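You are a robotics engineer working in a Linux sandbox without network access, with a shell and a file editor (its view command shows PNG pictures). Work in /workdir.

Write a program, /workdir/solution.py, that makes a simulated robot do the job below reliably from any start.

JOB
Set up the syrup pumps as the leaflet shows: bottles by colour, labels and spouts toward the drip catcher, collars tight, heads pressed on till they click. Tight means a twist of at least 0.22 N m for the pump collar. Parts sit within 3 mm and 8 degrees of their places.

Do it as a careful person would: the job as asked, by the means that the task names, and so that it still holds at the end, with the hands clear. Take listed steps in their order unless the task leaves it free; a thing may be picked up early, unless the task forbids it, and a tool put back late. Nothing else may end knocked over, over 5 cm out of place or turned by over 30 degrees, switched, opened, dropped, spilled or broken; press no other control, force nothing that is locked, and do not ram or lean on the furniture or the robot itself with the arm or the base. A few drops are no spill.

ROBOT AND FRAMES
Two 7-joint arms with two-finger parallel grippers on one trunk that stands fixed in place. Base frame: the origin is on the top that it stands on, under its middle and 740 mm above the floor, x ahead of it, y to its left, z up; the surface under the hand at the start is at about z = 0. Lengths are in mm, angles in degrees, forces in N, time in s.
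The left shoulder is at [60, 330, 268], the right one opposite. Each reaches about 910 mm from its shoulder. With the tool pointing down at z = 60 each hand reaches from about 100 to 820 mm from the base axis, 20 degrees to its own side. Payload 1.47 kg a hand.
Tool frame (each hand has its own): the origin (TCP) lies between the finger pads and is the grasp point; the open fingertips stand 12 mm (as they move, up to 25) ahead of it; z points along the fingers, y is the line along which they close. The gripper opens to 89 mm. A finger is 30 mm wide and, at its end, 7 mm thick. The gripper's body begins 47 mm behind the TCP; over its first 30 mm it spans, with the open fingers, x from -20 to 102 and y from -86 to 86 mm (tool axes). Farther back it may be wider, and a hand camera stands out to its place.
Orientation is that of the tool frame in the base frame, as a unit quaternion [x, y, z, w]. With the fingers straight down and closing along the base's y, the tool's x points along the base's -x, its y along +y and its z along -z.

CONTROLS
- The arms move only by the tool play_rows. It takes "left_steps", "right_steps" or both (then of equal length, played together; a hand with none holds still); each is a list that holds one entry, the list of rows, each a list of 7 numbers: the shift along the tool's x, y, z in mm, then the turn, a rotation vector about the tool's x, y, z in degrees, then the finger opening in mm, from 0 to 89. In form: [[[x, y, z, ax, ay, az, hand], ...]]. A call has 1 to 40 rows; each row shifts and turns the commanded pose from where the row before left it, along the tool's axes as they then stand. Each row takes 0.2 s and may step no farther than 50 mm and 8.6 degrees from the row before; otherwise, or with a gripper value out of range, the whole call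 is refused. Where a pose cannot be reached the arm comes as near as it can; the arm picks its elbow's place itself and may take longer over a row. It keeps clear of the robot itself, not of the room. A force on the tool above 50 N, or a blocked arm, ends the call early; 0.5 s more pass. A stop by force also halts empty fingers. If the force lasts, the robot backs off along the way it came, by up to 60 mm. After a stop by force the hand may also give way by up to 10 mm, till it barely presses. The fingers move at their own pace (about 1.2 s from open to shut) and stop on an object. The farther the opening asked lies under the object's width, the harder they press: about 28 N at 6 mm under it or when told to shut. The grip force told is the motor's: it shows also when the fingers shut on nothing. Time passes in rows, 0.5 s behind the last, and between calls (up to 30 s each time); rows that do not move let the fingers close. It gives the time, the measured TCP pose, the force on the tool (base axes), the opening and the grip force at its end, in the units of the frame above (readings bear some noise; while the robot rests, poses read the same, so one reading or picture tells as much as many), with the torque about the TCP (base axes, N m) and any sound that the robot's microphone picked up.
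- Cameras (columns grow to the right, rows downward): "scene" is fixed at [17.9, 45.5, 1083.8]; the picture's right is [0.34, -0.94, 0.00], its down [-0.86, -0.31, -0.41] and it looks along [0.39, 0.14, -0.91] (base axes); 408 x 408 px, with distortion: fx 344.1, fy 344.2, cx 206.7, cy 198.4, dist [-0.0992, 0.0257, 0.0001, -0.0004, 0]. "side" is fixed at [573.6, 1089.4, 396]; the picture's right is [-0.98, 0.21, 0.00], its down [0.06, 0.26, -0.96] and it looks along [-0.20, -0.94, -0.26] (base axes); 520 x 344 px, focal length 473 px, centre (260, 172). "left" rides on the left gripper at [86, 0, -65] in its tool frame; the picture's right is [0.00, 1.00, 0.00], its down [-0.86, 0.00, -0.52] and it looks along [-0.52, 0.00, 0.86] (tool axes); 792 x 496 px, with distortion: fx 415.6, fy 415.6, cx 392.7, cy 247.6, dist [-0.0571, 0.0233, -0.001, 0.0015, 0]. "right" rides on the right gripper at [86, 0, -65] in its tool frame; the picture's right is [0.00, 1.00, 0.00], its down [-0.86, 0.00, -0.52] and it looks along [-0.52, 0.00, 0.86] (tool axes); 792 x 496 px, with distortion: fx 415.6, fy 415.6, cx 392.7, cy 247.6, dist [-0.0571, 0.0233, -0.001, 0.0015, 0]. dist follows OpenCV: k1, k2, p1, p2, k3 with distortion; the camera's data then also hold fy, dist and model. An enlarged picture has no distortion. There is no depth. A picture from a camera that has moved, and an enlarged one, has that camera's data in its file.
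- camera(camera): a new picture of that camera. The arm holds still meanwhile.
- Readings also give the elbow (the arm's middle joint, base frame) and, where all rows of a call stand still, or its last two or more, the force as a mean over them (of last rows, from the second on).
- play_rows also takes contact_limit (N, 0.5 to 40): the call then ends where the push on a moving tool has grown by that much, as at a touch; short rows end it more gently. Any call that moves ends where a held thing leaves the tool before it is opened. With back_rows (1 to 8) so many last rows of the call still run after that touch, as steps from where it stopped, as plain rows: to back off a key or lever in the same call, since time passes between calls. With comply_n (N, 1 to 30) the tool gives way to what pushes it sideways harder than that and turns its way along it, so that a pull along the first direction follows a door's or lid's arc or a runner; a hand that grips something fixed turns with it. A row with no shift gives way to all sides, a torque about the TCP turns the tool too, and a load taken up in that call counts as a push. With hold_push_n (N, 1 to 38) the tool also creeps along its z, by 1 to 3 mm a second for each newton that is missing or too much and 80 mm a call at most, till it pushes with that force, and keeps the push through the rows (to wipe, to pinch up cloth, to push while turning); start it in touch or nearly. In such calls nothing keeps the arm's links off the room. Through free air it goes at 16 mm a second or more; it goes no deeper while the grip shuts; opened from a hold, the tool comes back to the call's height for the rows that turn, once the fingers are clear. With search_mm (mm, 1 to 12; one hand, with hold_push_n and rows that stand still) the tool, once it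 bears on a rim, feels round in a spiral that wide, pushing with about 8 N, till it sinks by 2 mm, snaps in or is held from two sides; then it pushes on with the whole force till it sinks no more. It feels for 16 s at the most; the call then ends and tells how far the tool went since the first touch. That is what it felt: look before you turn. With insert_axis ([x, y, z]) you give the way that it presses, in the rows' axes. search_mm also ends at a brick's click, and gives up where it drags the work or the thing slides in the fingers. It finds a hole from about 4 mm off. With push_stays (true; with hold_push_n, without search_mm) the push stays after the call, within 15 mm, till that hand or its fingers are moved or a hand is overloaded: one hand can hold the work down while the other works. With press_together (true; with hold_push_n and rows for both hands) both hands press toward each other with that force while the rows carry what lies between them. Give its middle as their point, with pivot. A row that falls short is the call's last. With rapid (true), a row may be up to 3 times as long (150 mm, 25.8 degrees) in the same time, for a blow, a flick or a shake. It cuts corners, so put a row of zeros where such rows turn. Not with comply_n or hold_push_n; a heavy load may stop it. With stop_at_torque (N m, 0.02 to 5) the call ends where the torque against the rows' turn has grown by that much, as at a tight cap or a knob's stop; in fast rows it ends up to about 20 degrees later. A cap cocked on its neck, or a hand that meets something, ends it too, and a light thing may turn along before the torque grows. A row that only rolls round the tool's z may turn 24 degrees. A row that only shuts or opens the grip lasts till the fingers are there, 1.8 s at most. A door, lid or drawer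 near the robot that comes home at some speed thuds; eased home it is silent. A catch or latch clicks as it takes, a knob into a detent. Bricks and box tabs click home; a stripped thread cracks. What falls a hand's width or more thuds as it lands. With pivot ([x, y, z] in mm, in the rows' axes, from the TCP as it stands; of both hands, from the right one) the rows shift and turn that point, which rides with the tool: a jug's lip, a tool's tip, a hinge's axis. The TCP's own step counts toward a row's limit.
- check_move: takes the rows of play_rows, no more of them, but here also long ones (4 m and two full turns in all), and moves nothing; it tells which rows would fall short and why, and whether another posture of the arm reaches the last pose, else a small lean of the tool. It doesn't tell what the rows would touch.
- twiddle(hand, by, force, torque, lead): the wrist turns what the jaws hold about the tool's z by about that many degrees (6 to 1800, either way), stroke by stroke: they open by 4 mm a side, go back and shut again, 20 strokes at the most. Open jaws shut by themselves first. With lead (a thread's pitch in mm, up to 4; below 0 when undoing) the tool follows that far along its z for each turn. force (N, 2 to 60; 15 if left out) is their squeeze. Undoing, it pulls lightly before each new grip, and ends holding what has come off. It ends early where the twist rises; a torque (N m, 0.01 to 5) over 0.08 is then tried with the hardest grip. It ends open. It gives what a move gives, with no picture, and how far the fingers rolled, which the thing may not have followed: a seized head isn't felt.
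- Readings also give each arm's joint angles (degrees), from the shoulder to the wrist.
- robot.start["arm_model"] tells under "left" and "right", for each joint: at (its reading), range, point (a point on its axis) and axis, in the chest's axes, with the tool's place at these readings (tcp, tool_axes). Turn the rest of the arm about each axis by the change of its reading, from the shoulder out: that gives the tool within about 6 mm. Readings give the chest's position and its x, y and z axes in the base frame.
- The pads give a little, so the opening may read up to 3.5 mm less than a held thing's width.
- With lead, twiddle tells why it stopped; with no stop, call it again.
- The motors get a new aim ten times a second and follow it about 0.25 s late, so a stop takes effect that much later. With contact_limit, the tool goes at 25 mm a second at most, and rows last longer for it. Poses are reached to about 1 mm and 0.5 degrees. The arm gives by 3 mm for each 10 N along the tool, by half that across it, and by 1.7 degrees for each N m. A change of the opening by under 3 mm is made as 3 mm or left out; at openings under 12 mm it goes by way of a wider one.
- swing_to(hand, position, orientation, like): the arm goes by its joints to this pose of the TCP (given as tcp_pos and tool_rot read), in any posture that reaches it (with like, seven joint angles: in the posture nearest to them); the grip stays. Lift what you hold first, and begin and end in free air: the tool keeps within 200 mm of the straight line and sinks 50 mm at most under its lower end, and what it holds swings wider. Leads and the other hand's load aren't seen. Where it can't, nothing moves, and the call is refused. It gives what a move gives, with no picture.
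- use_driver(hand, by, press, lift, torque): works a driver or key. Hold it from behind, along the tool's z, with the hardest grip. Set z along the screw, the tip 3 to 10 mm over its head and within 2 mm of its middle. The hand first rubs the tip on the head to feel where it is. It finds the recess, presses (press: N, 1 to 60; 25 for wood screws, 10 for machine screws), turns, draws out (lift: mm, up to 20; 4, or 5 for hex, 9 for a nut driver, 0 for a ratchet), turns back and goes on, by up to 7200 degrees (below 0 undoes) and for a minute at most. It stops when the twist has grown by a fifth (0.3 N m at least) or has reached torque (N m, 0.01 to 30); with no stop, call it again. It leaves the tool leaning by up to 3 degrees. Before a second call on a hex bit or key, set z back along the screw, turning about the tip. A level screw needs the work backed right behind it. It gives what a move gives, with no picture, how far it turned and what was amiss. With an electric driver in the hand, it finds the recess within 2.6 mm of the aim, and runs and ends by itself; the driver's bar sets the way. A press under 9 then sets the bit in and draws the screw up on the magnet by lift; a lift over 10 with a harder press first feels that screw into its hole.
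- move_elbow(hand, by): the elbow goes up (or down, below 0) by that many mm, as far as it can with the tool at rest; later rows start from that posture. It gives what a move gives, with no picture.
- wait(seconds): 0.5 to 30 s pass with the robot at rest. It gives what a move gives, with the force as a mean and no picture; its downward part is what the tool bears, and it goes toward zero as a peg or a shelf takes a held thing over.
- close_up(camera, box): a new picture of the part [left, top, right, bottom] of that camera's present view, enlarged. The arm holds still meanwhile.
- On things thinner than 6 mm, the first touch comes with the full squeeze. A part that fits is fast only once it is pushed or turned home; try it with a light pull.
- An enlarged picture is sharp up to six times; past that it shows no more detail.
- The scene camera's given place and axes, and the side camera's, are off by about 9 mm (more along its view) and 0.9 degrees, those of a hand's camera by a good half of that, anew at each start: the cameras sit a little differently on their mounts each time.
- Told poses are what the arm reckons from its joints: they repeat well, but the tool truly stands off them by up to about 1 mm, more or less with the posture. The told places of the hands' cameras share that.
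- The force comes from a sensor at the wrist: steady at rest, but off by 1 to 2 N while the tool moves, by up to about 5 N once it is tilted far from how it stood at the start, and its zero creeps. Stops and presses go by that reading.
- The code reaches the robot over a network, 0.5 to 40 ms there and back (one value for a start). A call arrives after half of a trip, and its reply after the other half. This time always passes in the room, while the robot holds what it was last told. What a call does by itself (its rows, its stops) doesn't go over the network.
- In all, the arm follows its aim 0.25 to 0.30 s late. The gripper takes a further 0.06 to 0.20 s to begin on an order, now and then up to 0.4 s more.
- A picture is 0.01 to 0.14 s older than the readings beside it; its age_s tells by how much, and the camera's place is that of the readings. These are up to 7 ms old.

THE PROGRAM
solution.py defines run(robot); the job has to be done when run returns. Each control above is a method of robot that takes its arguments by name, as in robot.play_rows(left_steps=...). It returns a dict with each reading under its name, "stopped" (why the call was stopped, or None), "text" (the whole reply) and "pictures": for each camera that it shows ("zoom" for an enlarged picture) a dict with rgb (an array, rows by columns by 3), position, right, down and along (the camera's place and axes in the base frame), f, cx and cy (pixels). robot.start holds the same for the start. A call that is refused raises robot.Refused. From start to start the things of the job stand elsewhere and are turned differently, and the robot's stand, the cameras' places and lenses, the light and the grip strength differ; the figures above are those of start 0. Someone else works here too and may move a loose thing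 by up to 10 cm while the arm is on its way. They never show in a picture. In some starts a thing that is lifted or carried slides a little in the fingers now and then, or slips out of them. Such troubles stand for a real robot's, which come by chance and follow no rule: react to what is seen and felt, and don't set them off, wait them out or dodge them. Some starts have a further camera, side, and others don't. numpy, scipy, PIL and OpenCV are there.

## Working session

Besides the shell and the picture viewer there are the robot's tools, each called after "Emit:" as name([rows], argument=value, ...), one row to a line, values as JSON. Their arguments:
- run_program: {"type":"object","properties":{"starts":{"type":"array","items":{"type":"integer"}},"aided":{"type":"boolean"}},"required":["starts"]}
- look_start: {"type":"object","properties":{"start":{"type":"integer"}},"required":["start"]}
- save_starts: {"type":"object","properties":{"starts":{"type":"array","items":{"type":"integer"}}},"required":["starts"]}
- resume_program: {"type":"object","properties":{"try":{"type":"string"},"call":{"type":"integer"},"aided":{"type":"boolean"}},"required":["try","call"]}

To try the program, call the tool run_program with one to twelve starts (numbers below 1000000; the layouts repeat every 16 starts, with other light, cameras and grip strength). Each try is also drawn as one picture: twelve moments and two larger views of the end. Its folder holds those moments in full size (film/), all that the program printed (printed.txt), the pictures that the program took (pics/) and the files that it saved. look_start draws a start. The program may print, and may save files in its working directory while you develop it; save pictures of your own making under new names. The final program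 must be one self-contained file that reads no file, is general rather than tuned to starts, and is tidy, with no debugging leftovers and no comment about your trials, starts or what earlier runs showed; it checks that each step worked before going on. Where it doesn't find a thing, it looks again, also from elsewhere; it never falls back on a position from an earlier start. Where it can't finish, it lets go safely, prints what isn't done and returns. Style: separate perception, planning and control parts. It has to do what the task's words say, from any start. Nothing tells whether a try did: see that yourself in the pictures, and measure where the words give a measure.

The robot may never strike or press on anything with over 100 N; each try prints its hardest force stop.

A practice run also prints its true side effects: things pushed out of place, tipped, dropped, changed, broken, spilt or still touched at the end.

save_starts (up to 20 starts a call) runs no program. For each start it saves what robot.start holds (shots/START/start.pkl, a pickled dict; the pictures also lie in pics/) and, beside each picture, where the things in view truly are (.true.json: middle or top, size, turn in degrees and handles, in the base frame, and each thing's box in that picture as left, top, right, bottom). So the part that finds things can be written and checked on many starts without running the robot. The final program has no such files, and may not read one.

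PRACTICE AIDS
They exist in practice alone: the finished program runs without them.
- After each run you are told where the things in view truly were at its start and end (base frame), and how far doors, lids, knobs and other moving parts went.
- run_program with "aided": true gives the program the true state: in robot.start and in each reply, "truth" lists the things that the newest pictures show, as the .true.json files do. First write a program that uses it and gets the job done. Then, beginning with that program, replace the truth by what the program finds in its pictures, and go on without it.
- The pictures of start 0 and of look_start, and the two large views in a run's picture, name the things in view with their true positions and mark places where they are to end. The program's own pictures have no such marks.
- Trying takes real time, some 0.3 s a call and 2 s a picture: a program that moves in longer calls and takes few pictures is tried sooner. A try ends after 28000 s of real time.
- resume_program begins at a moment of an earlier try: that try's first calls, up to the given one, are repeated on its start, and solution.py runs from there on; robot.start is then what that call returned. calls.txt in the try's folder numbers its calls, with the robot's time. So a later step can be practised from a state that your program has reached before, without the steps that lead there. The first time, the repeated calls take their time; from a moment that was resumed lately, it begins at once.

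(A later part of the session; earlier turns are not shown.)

```bash
cd /workdir; cat src/h_steps.py
```

```text
# =============================================================================
# The job
# =============================================================================

THREAD_PITCH, COLLAR_TORQUE = 3.0, 0.3
PLAIN_COST, MISHAP_COST, TURNOVER_COST, DEAD_END_COST = 24.0, 15.0, 120.0, 250.0
DETOUR_COSTS = {"left": 8.0, "right": 45.0}
MOST_EFFORTS, IMPASSE_EFFORTS = 12, 3
# The height above where a part comes to rest at which it is still free, and that at which it may be let go.
ENTRIES = {"bottle": (29, 4), "body": (118, 3), "collar": (59, 6.5), "spring": (49, 4), "head": (18, 10.5)}
CATCHER_DROP = 5.0
# Shifts and turns against the catcher's seat, each with the pace at which it is gone to.
CATCHER_WAY = (((-2, 1.5, 18, 8, 1.2), 10), ((-2, 1.5, 8.3, 8, 1.2), 2), ((0.7, 0, 8.3, 8, 1.2), 1),
               ((0.5, 0, 5.5, 8, 0), 1), ((0.3, -1, CATCHER_DROP, 8, 0), 1))
# The catcher's poses against its seat when an end or a long side rides on the tray's rim.
ON_THE_RIM = [*(twist(4 * side, 0, 3, 0, -1.6 * side) for side in (-1, 1)),
              *(twist(0, 3 * side, 3, 7 * side) for side in (-1, 1))]


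class Job(Worker):
    """The leaflet's steps."""

    def __init__(self, robot):
        super().__init__(robot)
        self.fastened = set()       # slots
        self.mishaps = []           # the tool's poses at which something went wrong

    # ---- Choosing what to move, and how

    def direct_plans(self, part, pocket):
        bench = self.bench
        passed = [bench.caddy] if part.name == "catcher" else bench.stack(pocket)
        return plans(picks("left", part, self.obstacles(side="left")), bench.place_of(part.name, pocket), pocket,
                     self.obstacles(*passed, side="left"))

    def onward_cost(self, part, pocket):
        """The cost of the next move of a part that waits at an open place: to its slot, or onto its foot or side."""
        others = self.obstacles(side="left")
        if tilt_of(part.pose) > 135:
            return TURNOVER_COST + 0.05 * abs(length(part.middle - SHOULDERS["left"]) - 480)
        found = (self.direct_plans(part, pocket) if goes_straight_in(part)
                 else plans(picks("left", part, others), upright(*part.middle[:2]), None, others))
        return found[0].cost if found else DEAD_END_COST

    def detours(self, part, pocket, rests):
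        """Ways to move a part to an open place and rest it there, costed together with its next move."""
        self.bench.loose.remove(part)
        more_holds = () if part.at(rests[0]).standing else SHIFTING_HOLDS.get(part.name, ())
        taken = {side: picks(side, part, self.obstacles(side=side), more_holds) for side in DETOUR_COSTS}
        found = []
        for place in [place for rest in rests for place in open_places(part, rest, self.obstacles())]:
            ways = [plan for side in taken for plan in plans(taken[side], place, None, self.obstacles(side=side))[:6]]
            if ways and ((onward := self.onward_cost(part.at(place), pocket)) < DEAD_END_COST or not part.standing):
                found += [replace(plan, cost=0.5 * plan.cost + onward + DETOUR_COSTS[plan.side]) for plan in ways]
        self.bench.loose.append(part)
        return found

    def options(self, parts, pocket):
        """Yields lists of plans for these parts: first the plain ways, then those with more steps."""
        direct = [plan for part in parts if goes_straight_in(part) and part.label_turns == (0,)
                  for plan in self.direct_plans(part, pocket)[:24]]
        yield [plan for plan in direct if plan.cost < PLAIN_COST]
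        yield ([plan for plan in direct if plan.cost >= PLAIN_COST]
               + [plan for part in parts if part.name != "body" and (part.standing or not goes_straight_in(part))
                  for plan in self.detours(part, pocket, [np.eye(4)])])
        yield [plan for part in parts if not part.standing for plan in self.detours(part, pocket, lying_rests(part))]

    def clearings(self, parts):
        """Ways to move other parts that stand close by these to open places."""
        near = [other for other in self.bench.loose
                if other not in parts and other.standing and other.name != "body" and gap(other, parts, 45.0) < 45]
        return [plan for other in near
                for plan in self.detours(other, self.bench.open_pockets(other.name)[0], [np.eye(4)])]

    def mishaps_at(self, *tools):
        """How often something has gone wrong with the tool at about these poses."""
        return sum(apart(mishap, tool) < 40 and angle_between(mishap, tool) < 20
                   for mishap in self.mishaps for tool in tools)

    def first_possible(self, found):
        """The cheapest of the plans that its arm can carry out; that arm is then at work."""
        def cost(plan):
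            return plan.cost + MISHAP_COST * self.mishaps_at(plan.grasp, plan.release)

        for plan in sorted(found, key=cost)[:60]:
            self.use(plan.side)
            if (legs := way_of(plan, self.hand.aim, self.obstacles())) and self.hand.can_follow(*legs):
                NOTE("plan", plan.part, plan.side, HELD(plan), plan.pocket, plan.cost)
                return plan
            NOTE("not possible", plan.part, plan.side, HELD(plan), plan.cost, bool(legs))
        return None

    def push(self, ways):
        """Pushes with the shut fingertips in the first possible way, unless that was tried in vain. Tells if it did."""
        self.use("left")
        hand = self.hand
        hand.asked = 0.0
        for above, behind, beyond in itertools.islice(ways, 20):
            there = next(routes(hand.side, hand.aim, above, 0, self.obstacles()), None)
            if there and hand.can_follow(there, [behind], [beyond]):
                NOTE("push", behind[:3, 3], beyond[:3, 3], slant_of(behind), self.mishaps_at(behind, beyond))
                if self.mishaps_at(behind, beyond):
                    return False
                hand.go(there)
                if not hand.feel(behind, 4):
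                    hand.feel(beyond, 6, 3.0)
                    hand.move(behind, 15)
                hand.move(above, 15)
                return True
        return False

    def choose(self, name):
        """The best way to fill a slot with a part of this kind, or else to move one to a better place.

        A part that blocks a slot comes first, then one that has fallen. If none can be taken, room is made round them.
        """
        bench = self.bench
        parts = [part for part in bench.loose if part.name == name]
        parts = [part for part in parts if bench.pocket_under(part) is not None][:1] or parts
        for standing, pocket in itertools.product((False, True), bench.open_pockets(name)):
            fitting = [part for part in parts
                       if part.standing == standing and part.colour in ("", bench.colours[pocket])]
            for found in self.options(fitting, pocket):
                if plan := self.first_possible(found):
                    return plan
        if plan := self.first_possible(self.clearings(parts)):
            return plan
        if any(self.push(rakes(part, self.obstacles(part, side="left"))) for part in parts):
            raise Setback(f"the {name} had to be pushed into the open")
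        bench.doubt(parts)
        raise Impasse(f"no {name} is to be seen within reach")

    # ---- Putting a part into its slot

    def step_aside(self, station):
        """Moves a load that is held from the side to where the camera sees most of the station beyond it."""
        hand, back = self.hand, -unit(self.hand.aim[:3, 2] * (1, 1, 0))
        ways = [line(hand.aim, twist(*by * back + aside * np.cross(UP, back) + 12 * UP) @ hand.aim, 15)
                for by, aside in lattice((0, 40, 80, 120, 160), (0, -45, 45, -90, 90))]

        def worth(way):
            outline = Outline(hand.view_from(way[-1]), station, [self.load.at(way[-1] @ self.load.pose)])
            return len(outline) * outline.scale ** 2

        for way in sorted(ways, key=worth, reverse=True):
            if (in_reach(hand.side, way[-1]) and clearance(way, hand.opening, self.obstacles(), self.load) > 3
                    and hand.can_follow(way)):
                hand.go(way)
                return

    def aim(self):
        """From one picture of the load and of what it goes onto, the place as the arm must take it.

        All that lies under the place is found as a whole; then, if it shows well, the part that takes the load.
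        Where the fingers hide it all, the place stays where it was last seen.
        """
        plan, bench, start = self.plan, self.bench, self.hand.aim
        if plan.part.name in ("catcher", "bottle"):
            under, mate = [bench.caddy, *bench.placed.values()], bench.caddy
            spot, margin = mapped(plan.place, self.load.shape.points * (1, 1, 0)), 60
        else:
            under, mate = bench.stack(plan.pocket), bench.stack(plan.pocket)[:2][-1]
            spot, margin = np.vstack([part.points[part.points[:, 2] > 100] for part in under]), 12
        whole = joined("station", under)
        if not plan.part.standing:
            self.step_aside(whole)
        self.check_load(view := self.hand.look(np.vstack([self.carried.points, spot]), margin))
        change = np.eye(4)
        if (match := self.sight(whole, (3, 3, 0, 0, 0, 1.5), view, under)).good(0.4):
            change = match.pose @ inverse(whole.pose)
        elif match.count >= 20:
            raise Setback("the caddy is not where it was")
        if (match := self.sight(mate.at(change @ mate.pose), (1, 1, 0, 0, 0, 0), view, [mate])).good(0.65, 35):
            change = match.pose @ inverse(mate.pose)
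        if not plan.part.standing:
            self.hand.move(start, 15)
        return change @ plan.place

    def lower(self, place):
        """Lowers the load onto the place till it touches; returns how far above it that was."""
        self.hand.feel(self.holding_at(raised(place, -2.5)), 4 if self.load.name == "bottle" else 3, 3.0)
        NOTE("lowered", untwist(inverse(place) @ self.carried.pose), self.hand.force)
        return self.carried.pose[2, 3] - place[2, 3]

    def put_catcher(self, place):
        """The tray's back wall leaves no room for a finger, so the catcher goes in tilted, a corner first.

        If it is held deeper than planned, it is let go that much higher.
        """
        flip = twist(about_z=180 * round(yaw_of(inverse(self.bench.caddy.pose) @ place) / 180))
        least = CATCHER_DROP + np.clip((self.plan.held - inverse(self.load.pose))[2, 3], 0, 2.5)
        for (x, y, z, *turn), pace in CATCHER_WAY:
            self.hand.move(self.holding_at(place @ flip @ twist(x, y, max(z, least), *turn) @ flip), pace)
        return True

    def put_on(self, place):
        """Lowers the load to where it rests; if it bears on a rim, feels round. Tells whether it got there."""
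        free, may_stay = ENTRIES[self.load.name]
        self.hand.move(self.holding_at(raised(place, free)), 6)
        if (above := self.lower(place)) > may_stay:
            self.hand.press(8, 12, search_mm=3)
            NOTE("searched", untwist(inverse(place) @ self.carried.pose), self.hand.force, self.hand.reply["text"][:300])
            above = self.lower(place)
        return above <= may_stay

    def put_head(self, place):
        """The head goes over the stem against friction."""
        self.put_on(place)
        for force in (13, 21):
            self.hand.press(force, 10)
            NOTE("pressed", untwist(inverse(place) @ self.carried.pose), self.hand.force)
            if self.carried.pose[2, 3] < place[2, 3] + 4:
                return True
        return False

    def put_in(self):
        """Puts the load into the slot under it and lets go. Returns the part."""
        name = self.load.name
        put = {"catcher": self.put_catcher, "head": self.put_head}.get(name, self.put_on)
        for _ in range(3):
            place = self.aim()
            if put(rest := raised(place, UNFASTENED.get(name, 0.0))):
                return self.let_go(rest)
            self.hand.move(self.holding_at(raised(place, self.plan.hold.hover)), 10)
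        raise Setback(f"the {name} does not go in")

    def see_seated(self, part, view=None):
        """Looks how a part sits that was left in the caddy; it counts as placed only if it sits right."""
        view = view or self.hand.look(part.points, 12)
        match = self.sight(part, (2, 2, 6, 0, 0, 0 if HOLDS[part.name].alike == ANY_TURN else 3), view)
        if part.name == "catcher" and not match.good(0.88):
            match = max(match, *(self.sight(part.at(part.pose @ ride), (3, 2, 1.5, 1, 0.5, 1.5), view, [part])
                                 for ride in ON_THE_RIM), key=lambda found: found.share)
        NOTE("placed", part.name, TRUE(part.name, part.pose[:, 3]))
        if not match.good(0.7 if part.name == "catcher" else 0.45):
            raise Setback(f"the {part.name} is not on its seat")
        part.pose = match.pose
        if part.name == "bottle" and (view := self.look_at_side(part, 0)):
            if shows_label(part.pose, [view], self.bench.things(part)) is False:
                part.label_turns = FACES[1:]
        self.bench.note_seated()

    def nudge(self, catcher):
        """Pushes the catcher off the tray's rim, and looks how it sits then. Tells whether there was a way to."""
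        place = self.bench.place_of("catcher", 1)
        place = place @ twist(about_z=180 * round(yaw_of(inverse(place) @ catcher.pose) / 180))
        if not self.push(nudges(catcher, place, self.obstacles(catcher, side="left"))):
            return False
        catcher.pose, top = place, mapped(place, lattice((-105, 0, 105), (-20, 20), [CATCHER_TOP + 1]))
        self.see_seated(catcher, self.look_at(top, yaw_of(self.bench.caddy.pose) + 90, 280))
        return True

    def install(self, name):
        """Takes a part to its slot, or to a place from which it gets there better."""
        for part in self.bench.loose:
            if part.name == name == "catcher" and self.bench.pocket_under(part) is not None and self.nudge(part):
                return
        if not self.approach(plan := self.choose(name)):
            return
        self.take()
        self.travel(self.holding_at(raised(plan.place, plan.hold.hover)))
        if plan.pocket is not None:
            self.see_seated(self.put_in())
            return
        self.check_load()
        if not (part := self.set_down(plan.place)).standing:
            self.find_again(part)
        elif part.label_turns != (0,):
            self.use("left")
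            self.read_label(part)

    # ---- Fastening

    def stand_over(self, point, azimuths, stroke, opening, passed):
        """Brings the hand above the point, upright and with room for the stroke; returns its pose at the point."""
        self.use("left")
        hand = self.hand
        hand.asked = opening
        for tool in sorted(stances(point, azimuths, stroke, opening, self.obstacles(*passed)), key=self.mishaps_at):
            there = next(routes(hand.side, hand.aim, raised(tool, 45), opening, self.obstacles()), None)
            if there and hand.can_follow(there, [tool], line(tool, tool @ twist(about_z=-stroke))):
                hand.go(there)
                return tool
        raise Setback("the hand has no room above the caddy")

    def straddle(self, pocket, part, azimuths, stroke):
        """Brings the open fingers down round a placed part."""
        hold = HOLDS[part.name]
        point = part.pose[:3, 3] + UP * (hold.height + 5 + fingertips_ahead(hold.width))
        tool = self.stand_over(point, azimuths, stroke, hold.width + 17, self.bench.stack(pocket))
        if not (match := self.sight(part, (3, 3, 0, 0, 0, 0))).good(0.45):
            raise Setback(f"the {part.name} is not where it was")
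        if angle_between(part.pose, match.pose) > 12:
            part.pose = upright(*part.pose[:3, 3], yaw_of(match.pose))
            raise Setback(f"the {part.name} has turned")
        tool[:2, 3] = match.pose[:2, 3]
        if self.hand.feel(tool, 6):
            raise Setback(f"the fingers met something beside the {part.name}")

    def is_down(self, part):
        """Looks at a placed collar or head, notes its turn and height, and tells whether it is all the way down."""
        seat_z, travel = SEATS_Z[part.name], UNFASTENED[part.name]
        midway = part.at(raised(part.pose, seat_z + travel / 2 - part.pose[2, 3]))
        match = self.sight(midway, (3, 3, travel, 0, 0, 7 if part.name == "head" else 0), within=[part])
        NOTE("fastened", TRUE(part.name, part.pose[:, 3]))
        if not match.good(0.45):
            raise Setback(f"the {part.name} is not where it was")
        down = match.pose[2, 3] < seat_z + 2.5
        part.pose = upright(*part.pose[:2, 3], seat_z if down else match.pose[2, 3], yaw_of(match.pose))
        return down

    def fasten_collar(self, pocket):
        """Screws the collar down till it is tight. One that has jammed on the way is undone again."""
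        collar = self.bench.placed["collar", pocket]
        self.straddle(pocket, collar, ANY_TURN, -100)
        hand = self.hand
        for _ in range(4):
            rolled, stopped = hand.screw(1440, COLLAR_TORQUE, THREAD_PITCH)
            if tight := rolled < 25 and "torque asked" in stopped:
                break
        hand.move(raised(hand.aim, RETREAT), 12)
        if not self.is_down(collar):
            sunk = max(SEATS_Z["collar"] + UNFASTENED["collar"] - collar.pose[2, 3], 0.0)
            self.straddle(pocket, collar, ANY_TURN, 100)
            hand.screw(-360 * sunk / THREAD_PITCH - 180, 1.5 * COLLAR_TORQUE, -THREAD_PITCH)
            hand.set_fingers(HOLDS["collar"].width + 12)
            collar.pose = raised(collar.pose, sunk)
            raise Setback("the collar does not go down")
        if not tight:
            raise Setback("the collar does not come tight")

    def turn_head(self, pocket, within):
        """Turns the head on its stem till the spout points over the catcher."""
        head, hold = self.bench.placed["head", pocket], HOLDS["head"]
        for _ in range(5):
            if abs(astray := wrapped(yaw_of(self.bench.caddy.pose) - yaw_of(head.pose))) < within:
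                return
            stroke = np.clip(astray, -95, 95)
            self.straddle(pocket, head, np.add(hold.turns, yaw_of(head.pose)), stroke)
            hand = self.hand
            hand.set_fingers(hold.width - 4)
            before = hand.pose
            hand.follow(line(hand.aim, hand.aim @ twist(about_z=-stroke), turn=4.0), stop_at_torque=0.15)
            hand.set_fingers(hold.width + 10)
            head.pose = head.pose @ twist(about_z=yaw_of(hand.pose @ inverse(before)))
            hand.move(raised(hand.aim, RETREAT), 12)
            self.is_down(head)
        raise Setback("the spout does not turn toward the catcher")

    def press_home(self, tool):
        """Presses down with the shut fingertips from about this pose, harder step by step, till something clicks."""
        hand = self.hand
        hand.set_fingers(0)
        hand.feel(raised(tool, -6), 4, 3.0)
        for _ in range(24):
            if "snap" in hand.heard or hand.force[2] > 46 or hand.pose[2, 3] < tool[2, 3] - 12:
                break
            astray = tool[:2, 3] - hand.pose[:2, 3]
            hand.follow([twist(*0.7 * astray, -2.5 if hand.force[2] < 20 else -1.3) @ hand.aim])
        hand.move(raised(tool, 8), 4)
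        hand.asked = 60.0
        hand.move(raised(tool, 45), 8)

    def fasten_head(self, pocket):
        """Turns the head right and presses it down till it clicks."""
        head = self.bench.placed["head", pocket]
        self.turn_head(pocket, 3.5)
        top = head.pose[:3, 3] + UP * (HEAD.height + fingertips_ahead(0))
        tool = self.stand_over(top, ANY_TURN, 0, 50, self.bench.stack(pocket))
        if not self.is_down(head):
            self.press_home(tool)
            if not self.is_down(head):
                raise Setback("the head does not click")
        self.turn_head(pocket, 5.5)

    # ---- The order of the work

    def steps_left(self):
        """The steps still to do, in the leaflet's order, each as a verb and a slot."""
        placed = self.bench.placed
        return ([("fasten", slot) for slot in placed if slot[0] in UNFASTENED and slot not in self.fastened]
                + [("put in", slot) for slot in SLOTS if slot not in placed])

    def do(self, verb, slot):
        if verb == "put in":
            self.install(slot[0])
        else:
            (self.fasten_collar if slot[0] == "collar" else self.fasten_head)(slot[1])
            self.fastened.add(slot)

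    def work(self, surveyed=False):
        """Goes through the steps. After each setback it takes stock anew; it gives up on a step that keeps failing."""
        efforts = collections.Counter()
        while self.steps_left() and efforts[progress := len(self.bench.placed) + len(self.fastened)] < MOST_EFFORTS:
            efforts[progress] += 1
            self.plan = None
            try:
                if not self.bench.first_views:
                    self.first_survey()
                elif not surveyed:
                    self.survey_again(self.mishaps[-1])
                surveyed = True
                CHECKPOINT(self)
                NOTE("step", self.steps_left()[:1])
                for step in self.steps_left()[:1]:
                    self.do(*step)
            except Setback as setback:
                print(f"Setback: {setback}.")
                NOTE("SETBACK", setback)
                efforts[progress] += IMPASSE_EFFORTS * isinstance(setback, Impasse)
                self.mishaps += [self.plan.grasp, self.hand.pose] if self.plan else [self.hand.pose]
                self.back_off()
                surveyed = False


def run(robot):
    job = Job(robot)
    with contextlib.suppress(Setback):
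        job.make_room()
    job.work()
    with contextlib.suppress(Setback):
        job.travel(home(job.hand.side))
    left = [f"{verb} the {name}" + ("" if name == "catcher" else f" of pump {pocket + 1}")
            for verb, (name, pocket) in job.steps_left()]
    print("Not done: " + "; ".join(left) if left else "The pumps are set up.")
```

```bash
cd /workdir; cat src/f_control.py; cat x/cp.py; cat x/ed.py; grep -n "plan\|SETBACK\|step" runs/047_start40/log.txt | head -80
```

```text
# =============================================================================
# Control: one hand with its camera
# =============================================================================

class Setback(Exception):
    """A step did not come off."""


class Impasse(Setback):
    """There is no way to go about a step."""


class Hand:
    """Moves one arm. Rows add to the commanded pose, so that pose is kept here as the aim."""

    def __init__(self, robot, side):
        self.robot, self.side, self.mount = robot, side, Mount()
        self._read(robot.start)
        self.aim, self.asked = self.pose, float(np.clip(self.opening, 0, 89))
        self.trail = collections.deque(maxlen=200)      # the poses it last went through
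        picture = robot.start["pictures"][side]
        self.camera, self.lens = inverse(self.pose) @ camera_pose(picture), picture

    def _reading(self, name):
        return np.array(self.reply[f"{self.side}_{name}"], float)

    def _read(self, reply):
        self.reply, self.pose = reply, np.eye(4)
        self.pose[:3, :3] = Rotation.from_quat(self._reading("tool_rot")).as_matrix()
        self.pose[:3, 3] = self._reading("tcp_pos")

    def _order(self, control, **arguments):
        try:
            self._read(control(**arguments))
        except self.robot.Refused as refusal:
            raise Setback(f"the {self.side} arm refused an order") from refusal

    @property
    def opening(self):
        return float(self._reading("opening"))

    @property
    def force(self):
        return self._reading("ft_force")

    def _rows(self, poses, start):
        return [[*map(float, untwist(inverse(first) @ second)), self.asked]
                for first, second in itertools.pairwise([start, *poses])]

    def _play(self, rows, **options):
        self._order(self.robot.play_rows, **{f"{self.side}_steps": [rows]}, **options)
        LOG(self, rows, options)
        return self.reply["stopped"]

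    @property
    def fell_short(self):
        return any("out of reach" in key for key in self.reply)

    @property
    def heard(self):
        return str(self.reply.get("heard") or "")

    @property
    def grips(self):
        return self._reading("gripper_force") > 4 and self.opening > 3

    @property
    def contorted(self):
        """Whether the arm has drifted far from the plain posture in which the plans take it to be."""
        joints = self._reading("joint angles")
        return abs(joints[2]) > 50 or abs(180 + joints[6] * SENSES[self.side] - roll_of(self.side, self.pose)) > 60

    def forearm_nears(self, things):
        """Whether the elbow has swung down to one side so far that the forearm comes near the things."""
        elbow, wrist = self._reading("elbow") - SHOULDERS[self.side], wrist_of(self.side, self.pose)
        forearm = np.linspace(elbow, wrist, 12) + SHOULDERS[self.side]
        return (elbow[2] < 160 and abs(elbow @ direction(heading(wrist) + 90)) > 120
                and any(thing.distance(forearm).min() < 130 for thing in things))

    def can_follow(self, *legs):
        """Asks the robot whether the arm gets through these lists of poses, one after the other."""
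        for stride in itertools.count(1):
            poses = [pose for leg in legs for pose in leg[(len(leg) - 1) % stride::stride]]
            if len(poses) <= 40:
                break
        try:
            reply = self.robot.check_move(**{f"{self.side}_steps": [self._rows(poses, self.aim)]})
        except self.robot.Refused as refusal:
            NOTE("check refused", refusal)
            return False
        CHECKED(self, reply, poses)
        return "every row is in reach" in reply["text"]

    def follow(self, poses, **options):
        """Goes through the poses, one to a row, and rests. Returns why it was stopped, or None."""
        poses = list(poses) + ([] if options else [poses[-1]])
        for first in range(0, len(poses), 40):
            part = poses[first:first + 40]
            stopped = self._play(self._rows(part, self.aim), **options)
            self.trail += part[:np.argmin([length(untwist(inverse(self.pose) @ pose)) for pose in part]) + 1]
            if stopped or self.fell_short or "hold_push_n" in options:
                self.aim = self.pose
                return stopped or ("out of reach" if self.fell_short else None)
            self.aim = part[-1]
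        if not options and length(self.force) < 8:
            self.aim = self.aim @ twist(*0.3 * untwist(inverse(self.aim) @ self.pose))
        return None

    def go(self, poses):
        """Goes through the poses in free air."""
        if stopped := self.follow(poses):
            raise Setback(f"the {self.side} arm was stopped ({stopped.split(';')[0]})")

    def go_among(self, poses, things):
        """Goes through the poses; with a slanted hand bit by bit, to lift the elbow if it nears the things."""
        stride = 6 if any(map(slanted, poses)) else len(poses)
        for first in range(0, len(poses), stride):
            self.go(poses[first:first + stride])
            if slanted(self.pose) and self.forearm_nears(things):
                self._order(self.robot.move_elbow, hand=self.side, by=150)
                LOG(self, [], {"elbow": self._reading("elbow")})

    def move(self, goal, pace=ROW_SHIFT):
        self.go(line(self.aim, goal, pace))

    def rise(self, z, pace=15.0):
        """Goes straight up toward the height, as far as the arm gets."""
        if (by := highest(self.side, self.aim, z) - self.aim[2, 3]) > 1:
            self.follow(line(self.aim, raised(self.aim, by), pace))

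    def retrace(self, z):
        """Goes back along the way it came till it is at this height, and well within the arm's reach."""
        way = [self.aim]
        while self.trail and (way[-1][2, 3] < z or not in_reach(self.side, way[-1], 0.0)):
            way += line(way[-1], self.trail.pop(), 20.0)
        if len(way) > 1:
            self.go(way[1:])

    def feel(self, goal, limit, pace=4.0):
        """Goes straight toward the goal till the push has grown by the limit; tells whether it did."""
        stopped = self.follow(line(self.aim, goal, pace), contact_limit=limit)
        if stopped and "force" not in stopped:
            raise Setback(f"the {self.side} arm was stopped ({stopped.split(';')[0]})")
        return bool(stopped)

    def press(self, force, rows, **options):
        """Pushes straight down with the force, for so many rows."""
        self.follow([self.aim] * rows, hold_push_n=force, insert_axis=(-UP @ self.aim[:3, :3]).tolist(), **options)

    def screw(self, by, torque, lead):
        """Turns what lies between the fingers, stroke by stroke. Returns how far, and why it stopped."""
        self._order(self.robot.twiddle, hand=self.side, by=by, force=15, torque=torque, lead=lead)
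        LOG(self, [], {})
        self.aim, self.asked = self.pose, self.opening
        return abs(self.reply.get("fingers rolled", 0.0)), self.reply["stopped"] or ""

    def swing(self, goal):
        """Goes by the joints to the goal, into a plain posture with the elbow up."""
        first = -heading(wrist_of(self.side, goal)) * SENSES[self.side]
        last = (roll_of(self.side, goal) - 180) * SENSES[self.side]
        self._order(self.robot.swing_to, hand=self.side, position=goal[:3, 3].tolist(),
                    orientation=Rotation.from_matrix(goal[:3, :3]).as_quat().tolist(),
                    like=[first, 0.0, 0.0, 100.0, 0.0, 90.0, last])
        LOG(self, [], {"swing": 1})
        self.trail.clear()
        self.aim = self.pose

    def set_fingers(self, opening):
        self.asked = float(np.clip(opening, 0, 89))
        self._play([[0.0] * 6 + [self.asked]])

    def view_from(self, tool):
        """What the camera would take in with the tool at this pose; the picture itself is not new."""
        view = View(self.lens, self.mount, [Thing("fingers", Shape(finger_solids(self.opening)), tool)])
        view.told = tool @ self.camera
        return view

    def fingers_in(self, views):
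        """The mean of whole views, posed in the tool's frame: the fingers stand out in it, and all else fades."""
        mean = sum(view.rgb.astype(np.float32) for view in views) / len(views)
        view = View({**self.lens, "rgb": mean.round().astype(np.uint8)}, self.mount)
        view.told = self.camera
        return view

    def look(self, points=None, margin=12.0):
        """A new picture, enlarged around the points if they are given."""
        size = np.array(self.lens["rgb"].shape[1::-1])
        if points is None:
            picture = self.robot.camera(camera=self.side)["pictures"][self.side]
        else:
            view = self.view_from(self.pose)
            pixels = view.project(points)
            spare = margin * view.focal[0] / length(view.eye - points, axis=1).min()
            low, high = np.clip(pixels.min(0) - spare, 0, size - 40), np.clip(pixels.max(0) + spare, 40, size)
            low, high = np.minimum(low, high - 40), np.maximum(high, low + 40)
            picture = self.robot.close_up(camera=self.side, box=[*map(int, low), *map(int, high)])["pictures"]["zoom"]
        KEEP(self, picture)
        self.pose = camera_pose(picture) @ inverse(self.camera)
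        return View(picture, self.mount, self.view_from(self.pose).in_the_way)
"offline job from a checkpoint: job=cp(run,start,n)"
import sys; sys.path.insert(0,'/workdir'); sys.path.insert(0,'/workdir/x')
import dev
from dev import *
src=open('/workdir/src/z_debug.py').read().replace("open('log.txt', 'w', buffering=1)","sys.stdout")
exec(src,dev.__dict__)
class R: n=0; last={}
dev._ROBOT[0]=R()
def cp(run,start,n):
    fs=sorted(glob.glob(RUN((run,start))+'/state*.pkl'),key=lambda f:abs(int(f.split('state')[-1][:-4])-n))
    j=dev._rich(L(fs[0]),{})['job']; j.__dict__.pop('travel',None)
    for h in (j.hand,j.idle): h.lens['rgb']=np.zeros((496,792,3),np.uint8)
    return j
Hand.can_follow=lambda s,*a:True
def use(j,side):
    if side!=j.hand.side: j.hand,j.idle=j.idle,j.hand; j.hand.aim=home(side)
Job.use=use
txt=dev._txt
def views_of(run,start,lo,hi,mount=None):
    out=[]
    for n in nums((run,start)):
        if lo<n<=hi: v=V(f'{RUN((run,start))}/v{n:03d}.pkl',mount); v.n=n; out.append(v)
    return out
def blockers(j,part,side='left'):
    O=[o for o in j.obstacles(side=side) if o is not part]; C=collections.Counter()
    for hold in (hold_for(part),*(() if part.standing else SHIFTING_HOLDS.get(part.name,()))):
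        for held,_ in hold.grasps(part):
            tool=part.pose@held; way=[*(backed_off(part,tool,by) for by in (0,25,50,APPROACH)),drawn_out(part,hold,tool)]
            if not all(in_reach(side,p) for p in (way[0],*way[-2:])): C[hold.height,'reach']+=1; continue
            cl=gripper_at(tool,hold.width+3)
            if lowest(cl)<.5: C[hold.height,'low']+=1; continue
            if gap(cl,[part],5.)<0: C[hold.height,'self']+=1; continue
            b=tuple(o.name for o in O if clearance(way,hold.width+hold.spare,[o],enough=5.)<1)
            C[hold.height,b or 'OK']+=1
    return dict(C)
def sub(f,a,b,n=1):
    f='/workdir/src/'+f; s=open(f).read(); assert s.count(a)>=1,(f,a); open(f,'w').write(s.replace(a,b) if n==0 else s.replace(a,b,n))
def between(f,a,b,new):
    f='/workdir/src/'+f; s=open(f).read(); i=s.index(a); j=s.index(b,i) if b else len(s); open(f,'w').write(s[:i]+new+s[j:])
A,B,C,D,S,P,F,G,H,Z='a_geometry.py b_models.py c_vision.py d_chart.py d_survey.py e_plan.py f_control.py g_job.py h_steps.py z_debug.py'.split()
58:  v84 step ((put in (catcher 1)))
59:  v85 plan <catcher [ 324. -114.    0.] 45> left t0 l0 [-70.   0.  32.] 1 15.35
81:  v104 step ((put in (bottle 1)))
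82:  v105 plan <bottlegreen [714. 506.  -0.] 66> left t90 l0 [-0. -0. 90.] 1 8.37
93:  v115 SETBACK the left arm was stopped (stopped in row 8 (left hand): the held thing left the tool)
137:  v194 step ((put in (bottle 1)))
138:  v195 plan <bottlegreen [662. 479.  -0.] 160> left t-90 l0 [ 0.  0. 90.] 1 8.34
145:  v202 SETBACK the fingers did not close on the bottle
190:  v281 step ((put in (bottle 1)))
193:  v285 plan <bottlegreen [662. 479.  -0.] 47> left t180 l0 [ 0. -0. 90.] 1 3.71
218:  v304 step ((put in (bottle 0)))
219:  v305 plan <bottlered [587. 447.   0.] -35> left t0 l0 [-0.  0. 90.] 0 6.21
246:  v324 step ((put in (bottle 2)))
247:  v325 plan <bottleorange [466. 441.   0.] 147> left t180 l0 [ 0. -0. 90.] 2 6.96
274:  v344 step ((put in (body 1)))
275:  v345 plan <body [642. 261.  17.] 31> left t135 l0 [  0.  -0. 155.] 1 2.28
298:  v362 step ((put in (body 0)))
299:  v363 plan <body [698. 295.  17.] 31> left t150 l0 [  0.  -0. 155.] 0 7.93
306:  v370 SETBACK the left arm was stopped (stopped in row 8 (left hand): the held thing left the tool)
330:  v419 step ((put in (body 0)))
331:  v420 plan <body [697. 294.  17.] 31> left t120 l0 [  0.  -0. 155.] 0 8.09
352:  v437 step ((put in (body 2)))
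355:  v441 plan <body [754. 328.  17.] 31> left t150 l12 [ -3.   2. 155.] 2 14.80
378:  v458 step ((put in (collar 1)))
379:  v459 plan <collar [255. 232.   0.] 0> left t135 l12 [ 3. -3. 27.] 1 8.87
402:  v475 step ((fasten (collar 1)))
412:  v483 step ((put in (collar 0)))
413:  v484 plan <collar [ 80. 142.   0.] 0> left t150 l24 [ 6. -4. 28.] 0 23.49
438:  v500 step ((fasten (collar 0)))
448:  v508 step ((put in (collar 2)))
449:  v509 plan <collar [162. 258.   0.] 0> left t135 l34 [ 7. -7. 29.] None 30.05
469:  v524 step ((put in (collar 2)))
470:  v525 plan <collar [ 275. -100.    0.] -30> left t150 l0 [ 0. -0. 27.] 2 1.68
495:  v541 step ((fasten (collar 2)))
505:  v549 step ((put in (spring 1)))
506:  v550 plan <spring [304.  14.   0.] -0> left t135 l0 [ 0. -0. 29.] 1 1.72
515:  v560 SETBACK the left arm was stopped (stopped in row 4 (left hand): the held thing left the tool)
543:  v618 step ((put in (spring 1)))
549:  v629 plan <spring [352.   9.  10.] 134 tilt 90 ax 134> right t180 l60 [-20.  -0.  27.] pick s30 r246 rel s60 r214 [325.  75.   0.] None 51.73
558:  v639 SETBACK the right arm was stopped (stopped in row 3 (right hand): the arm was blocked (forearm on something outside))
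598:  v715 step ((put in (spring 1)))
604:  v726 plan <spring [352.   8.  10.] -46 tilt 90 ax 134> right t180 l60 [-20.   0.  26.] pick s30 r247 rel s60 r172 [350.   0.   0.] None 53.24
619:  v741 step ((put in (spring 1)))
629:  v757 plan <spring [350.   0.   0.] 45> left t90 l0 [-0. -0. 29.] 1 1.63
650:  v773 step ((put in (spring 0)))
651:  v774 plan <spring [476.  59.   0.] -0> left t90 l0 [-0. -0. 29.] 0 2.36
671:  v790 step ((put in (spring 2)))
672:  v791 plan <spring [215. 130.   0.] -0> left t120 l12 [ 2. -3. 29.] 2 8.82
692:  v807 step ((put in (head 1)))
693:  v808 plan <head [216.  -6.   0.] -109> left t-120 l0 [ 0.  0. 29.] 1 2.01
719:  v825 step ((fasten (head 1)))
735:  v838 step ((put in (head 0)))
736:  v839 plan <head [435. 108.   0.] 117> left t60 l0 [-0. -0. 29.] 0 4.51
762:  v856 step ((fasten (head 0)))
780:  v871 step ((put in (head 2)))
781:  v872 plan <head [ 173. -120.    0.] 10> left t90 l0 [-0. -0. 29.] 2 4.25
815:  v891 step ((fasten (head 2)))
```

```bash
cd /workdir/x; OMP_NUM_THREADS=1 timeout 500 python3 q45.py; grep -h " plan .* right " ../runs/*/log.txt | cut -c1-200 | tail -30; grep -l " plan .* right " ../runs/*/log.txt
```

```text
left rows: bend; cols: |side lean| 0-8,8-16,16-28,28-45,45+  (n, median, max |swivel|)
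 -90..-30      8   1   3 |    15   5  36 |    19   3  82 |     9   5  75 |    12  55  76
 -30..-15      7   6  14 |     2   1   1 |     2   1   2 |     4  19  19 |     1  59  59
 -15.. -5     13   7  14 |     7   6  17 |    14  14  33 |     2   8  13 |              
  -5..  5      3   5  17 |    21   6  24 |    19   4  31 |               |    12   3  16
   5.. 12      2   6   6 |    12   6  36 |    16  12  44 |     3  16  16 |     3  62  62
  12.. 20    186   4  21 |    54  11  35 |    23   8  23 |    12  11  34 |    10  34  73
  20.. 30    788   4  36 |   138   6  35 |    75   3  23 |    41  10  83 |     3   1  60
  30.. 45   4099   5  61 |   316   6  48 |   154   6  43 |    34   7  33 |    17   2 112
  45.. 70  12003   6  97 |   818   8 101 |   403  12  78 |    85  14  66 |    29   5  66
  70..100   6063   6 140 |   612  16 122 |  5569   1 119 |    65  12  68 |    46  11 152
 100..180     24  14  41 |    12  32  99 |    61  32  64 |    98   9  95 |   102   8  97
right rows: bend; cols: |side lean| 0-8,8-16,16-28,28-45,45+  (n, median, max |swivel|)
 -90..-30      4  32  32 |     1   0   0 |     2  49  56 |               |              
 -30..-15                |               |               |               |              
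 -15.. -5                |               |               |               |              
  -5..  5      1   6   6 |               |     1   4   4 |               |              
   5.. 12                |     2  16  25 |               |               |              
  12.. 20                |               |               |               |              
  20.. 30                |               |     1  11  11 |               |              
  30.. 45                |               |     5  22  23 |               |              
  45.. 70                |     9  15  30 |    11  21  21 |               |              
  70..100    192  41 102 |               |     1   8   8 |               |              
 100..180    236  62 117 |               |               |               |              
nearest wall (elbow):
left 33 65 572 (52, 65, -84, 84, 50, 81, 70) 460 b 66 s 15 sw -68 roll 282
left 40 96 680 (33, 65, -69, 59, 43, 84, 79) 474 b 76 s 15 sw -60 roll 280
left 40 96 536 (33, 65, -70, 58, 44, 85, 79) 474 b 76 s 14 sw -61 roll 280
left 39 89 92 (44, 54, 28, 77, -42, 52, -105) 475 b 44 s 10 sw 22 roll 53
left 33 65 590 (66, 59, -84, 96, 45, 76, 69) 476 b 63 s 15 sw -62 roll 281
left 31 25 91 (44, 54, 29, 78, -43, 52, -104) 477 b 43 s 10 sw 23 roll 53
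left 31 25 90 (44, 54, 30, 77, -42, 52, -104) 477 b 44 s 9 sw 24 roll 54
left 47 25 90 (44, 54, 30, 78, -43, 52, -105) 477 b 43 s 9 sw 24 roll 52
left 47 25 91 (44, 54, 30, 78, -43, 52, -105) 477 b 43 s 9 sw 24 roll 52
left 39 89 93 (44, 53, 28, 78, -42, 51, -105) 477 b 43 s 10 sw 22 roll 53
right 47 40 639 (-39, 59, 73, 142, -166, 18, 93) 6 b -56 s 26 sw -56 roll 215
right 47 40 747 (107, -68, -19, 132, -19, 113, -48) 18 b 105 s 1 sw -76 roll 270
right 47 40 638 (-35, 45, 74, 142, -156, 15, 89) 54 b -44 s 19 sw -43 roll 218
right 47 40 739 (153, -35, -116, 160, -174, 55, 143) 97 b -86 s -7 sw -32 roll 172
right 47 40 740 (153, -35, -116, 160, -174, 55, 144) 97 b -86 s -7 sw -32 roll 171
right 47 40 738 (152, -34, -115, 160, -174, 54, 144) 99 b -86 s -6 sw -32 roll 173
right 47 40 741 (128, -26, -91, 171, -172, 51, 149) 122 b -93 s -9 sw -26 roll 169
right 30 21 546 (104, -39, 49, 168, 37, 77, -3) 137 b 65 s 12 sw 30 roll 155
right 30 21 545 (102, -40, 47, 166, 35, 80, -3) 137 b 69 s 11 sw 30 roll 155
right 47 40 743 (66, -55, -22, 168, -61, 20, 48) 150 b 9 s -9 sw -25 roll 171
  v445 plan <head [  31. -208.    0.] 178> right t60 l24 [-4. -6. 36.] 2 42.35
  v544 plan <head [  32. -207.    0.] 178> right t60 l24 [-4. -6. 36.] 2 42.35
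  v643 plan <head [  32. -207.    0.] 178> right t60 l24 [-4. -6. 36.] 2 42.36
  v543 plan <spring [ -56. -339.   10.] -59 tilt 90 ax 121> right t-180 l60 [-20.  -0.  20.] pick s30 r152 rel s30 r152 [ 213. -175.   10.] None 81.01
  v629 plan <spring [352.   9.  10.] 134 tilt 90 ax 134> right t180 l60 [-20.  -0.  27.] pick s30 r246 rel s60 r214 [325.  75.   0.] None 51.73
  v726 plan <spring [352.   8.  10.] -46 tilt 90 ax 134> right t180 l60 [-20.   0.  26.] pick s30 r247 rel s60 r172 [350.   0.   0.] None 53.24
../runs/023_start26/log.txt
../runs/030_start21/log.txt
../runs/047_start40/log.txt
```

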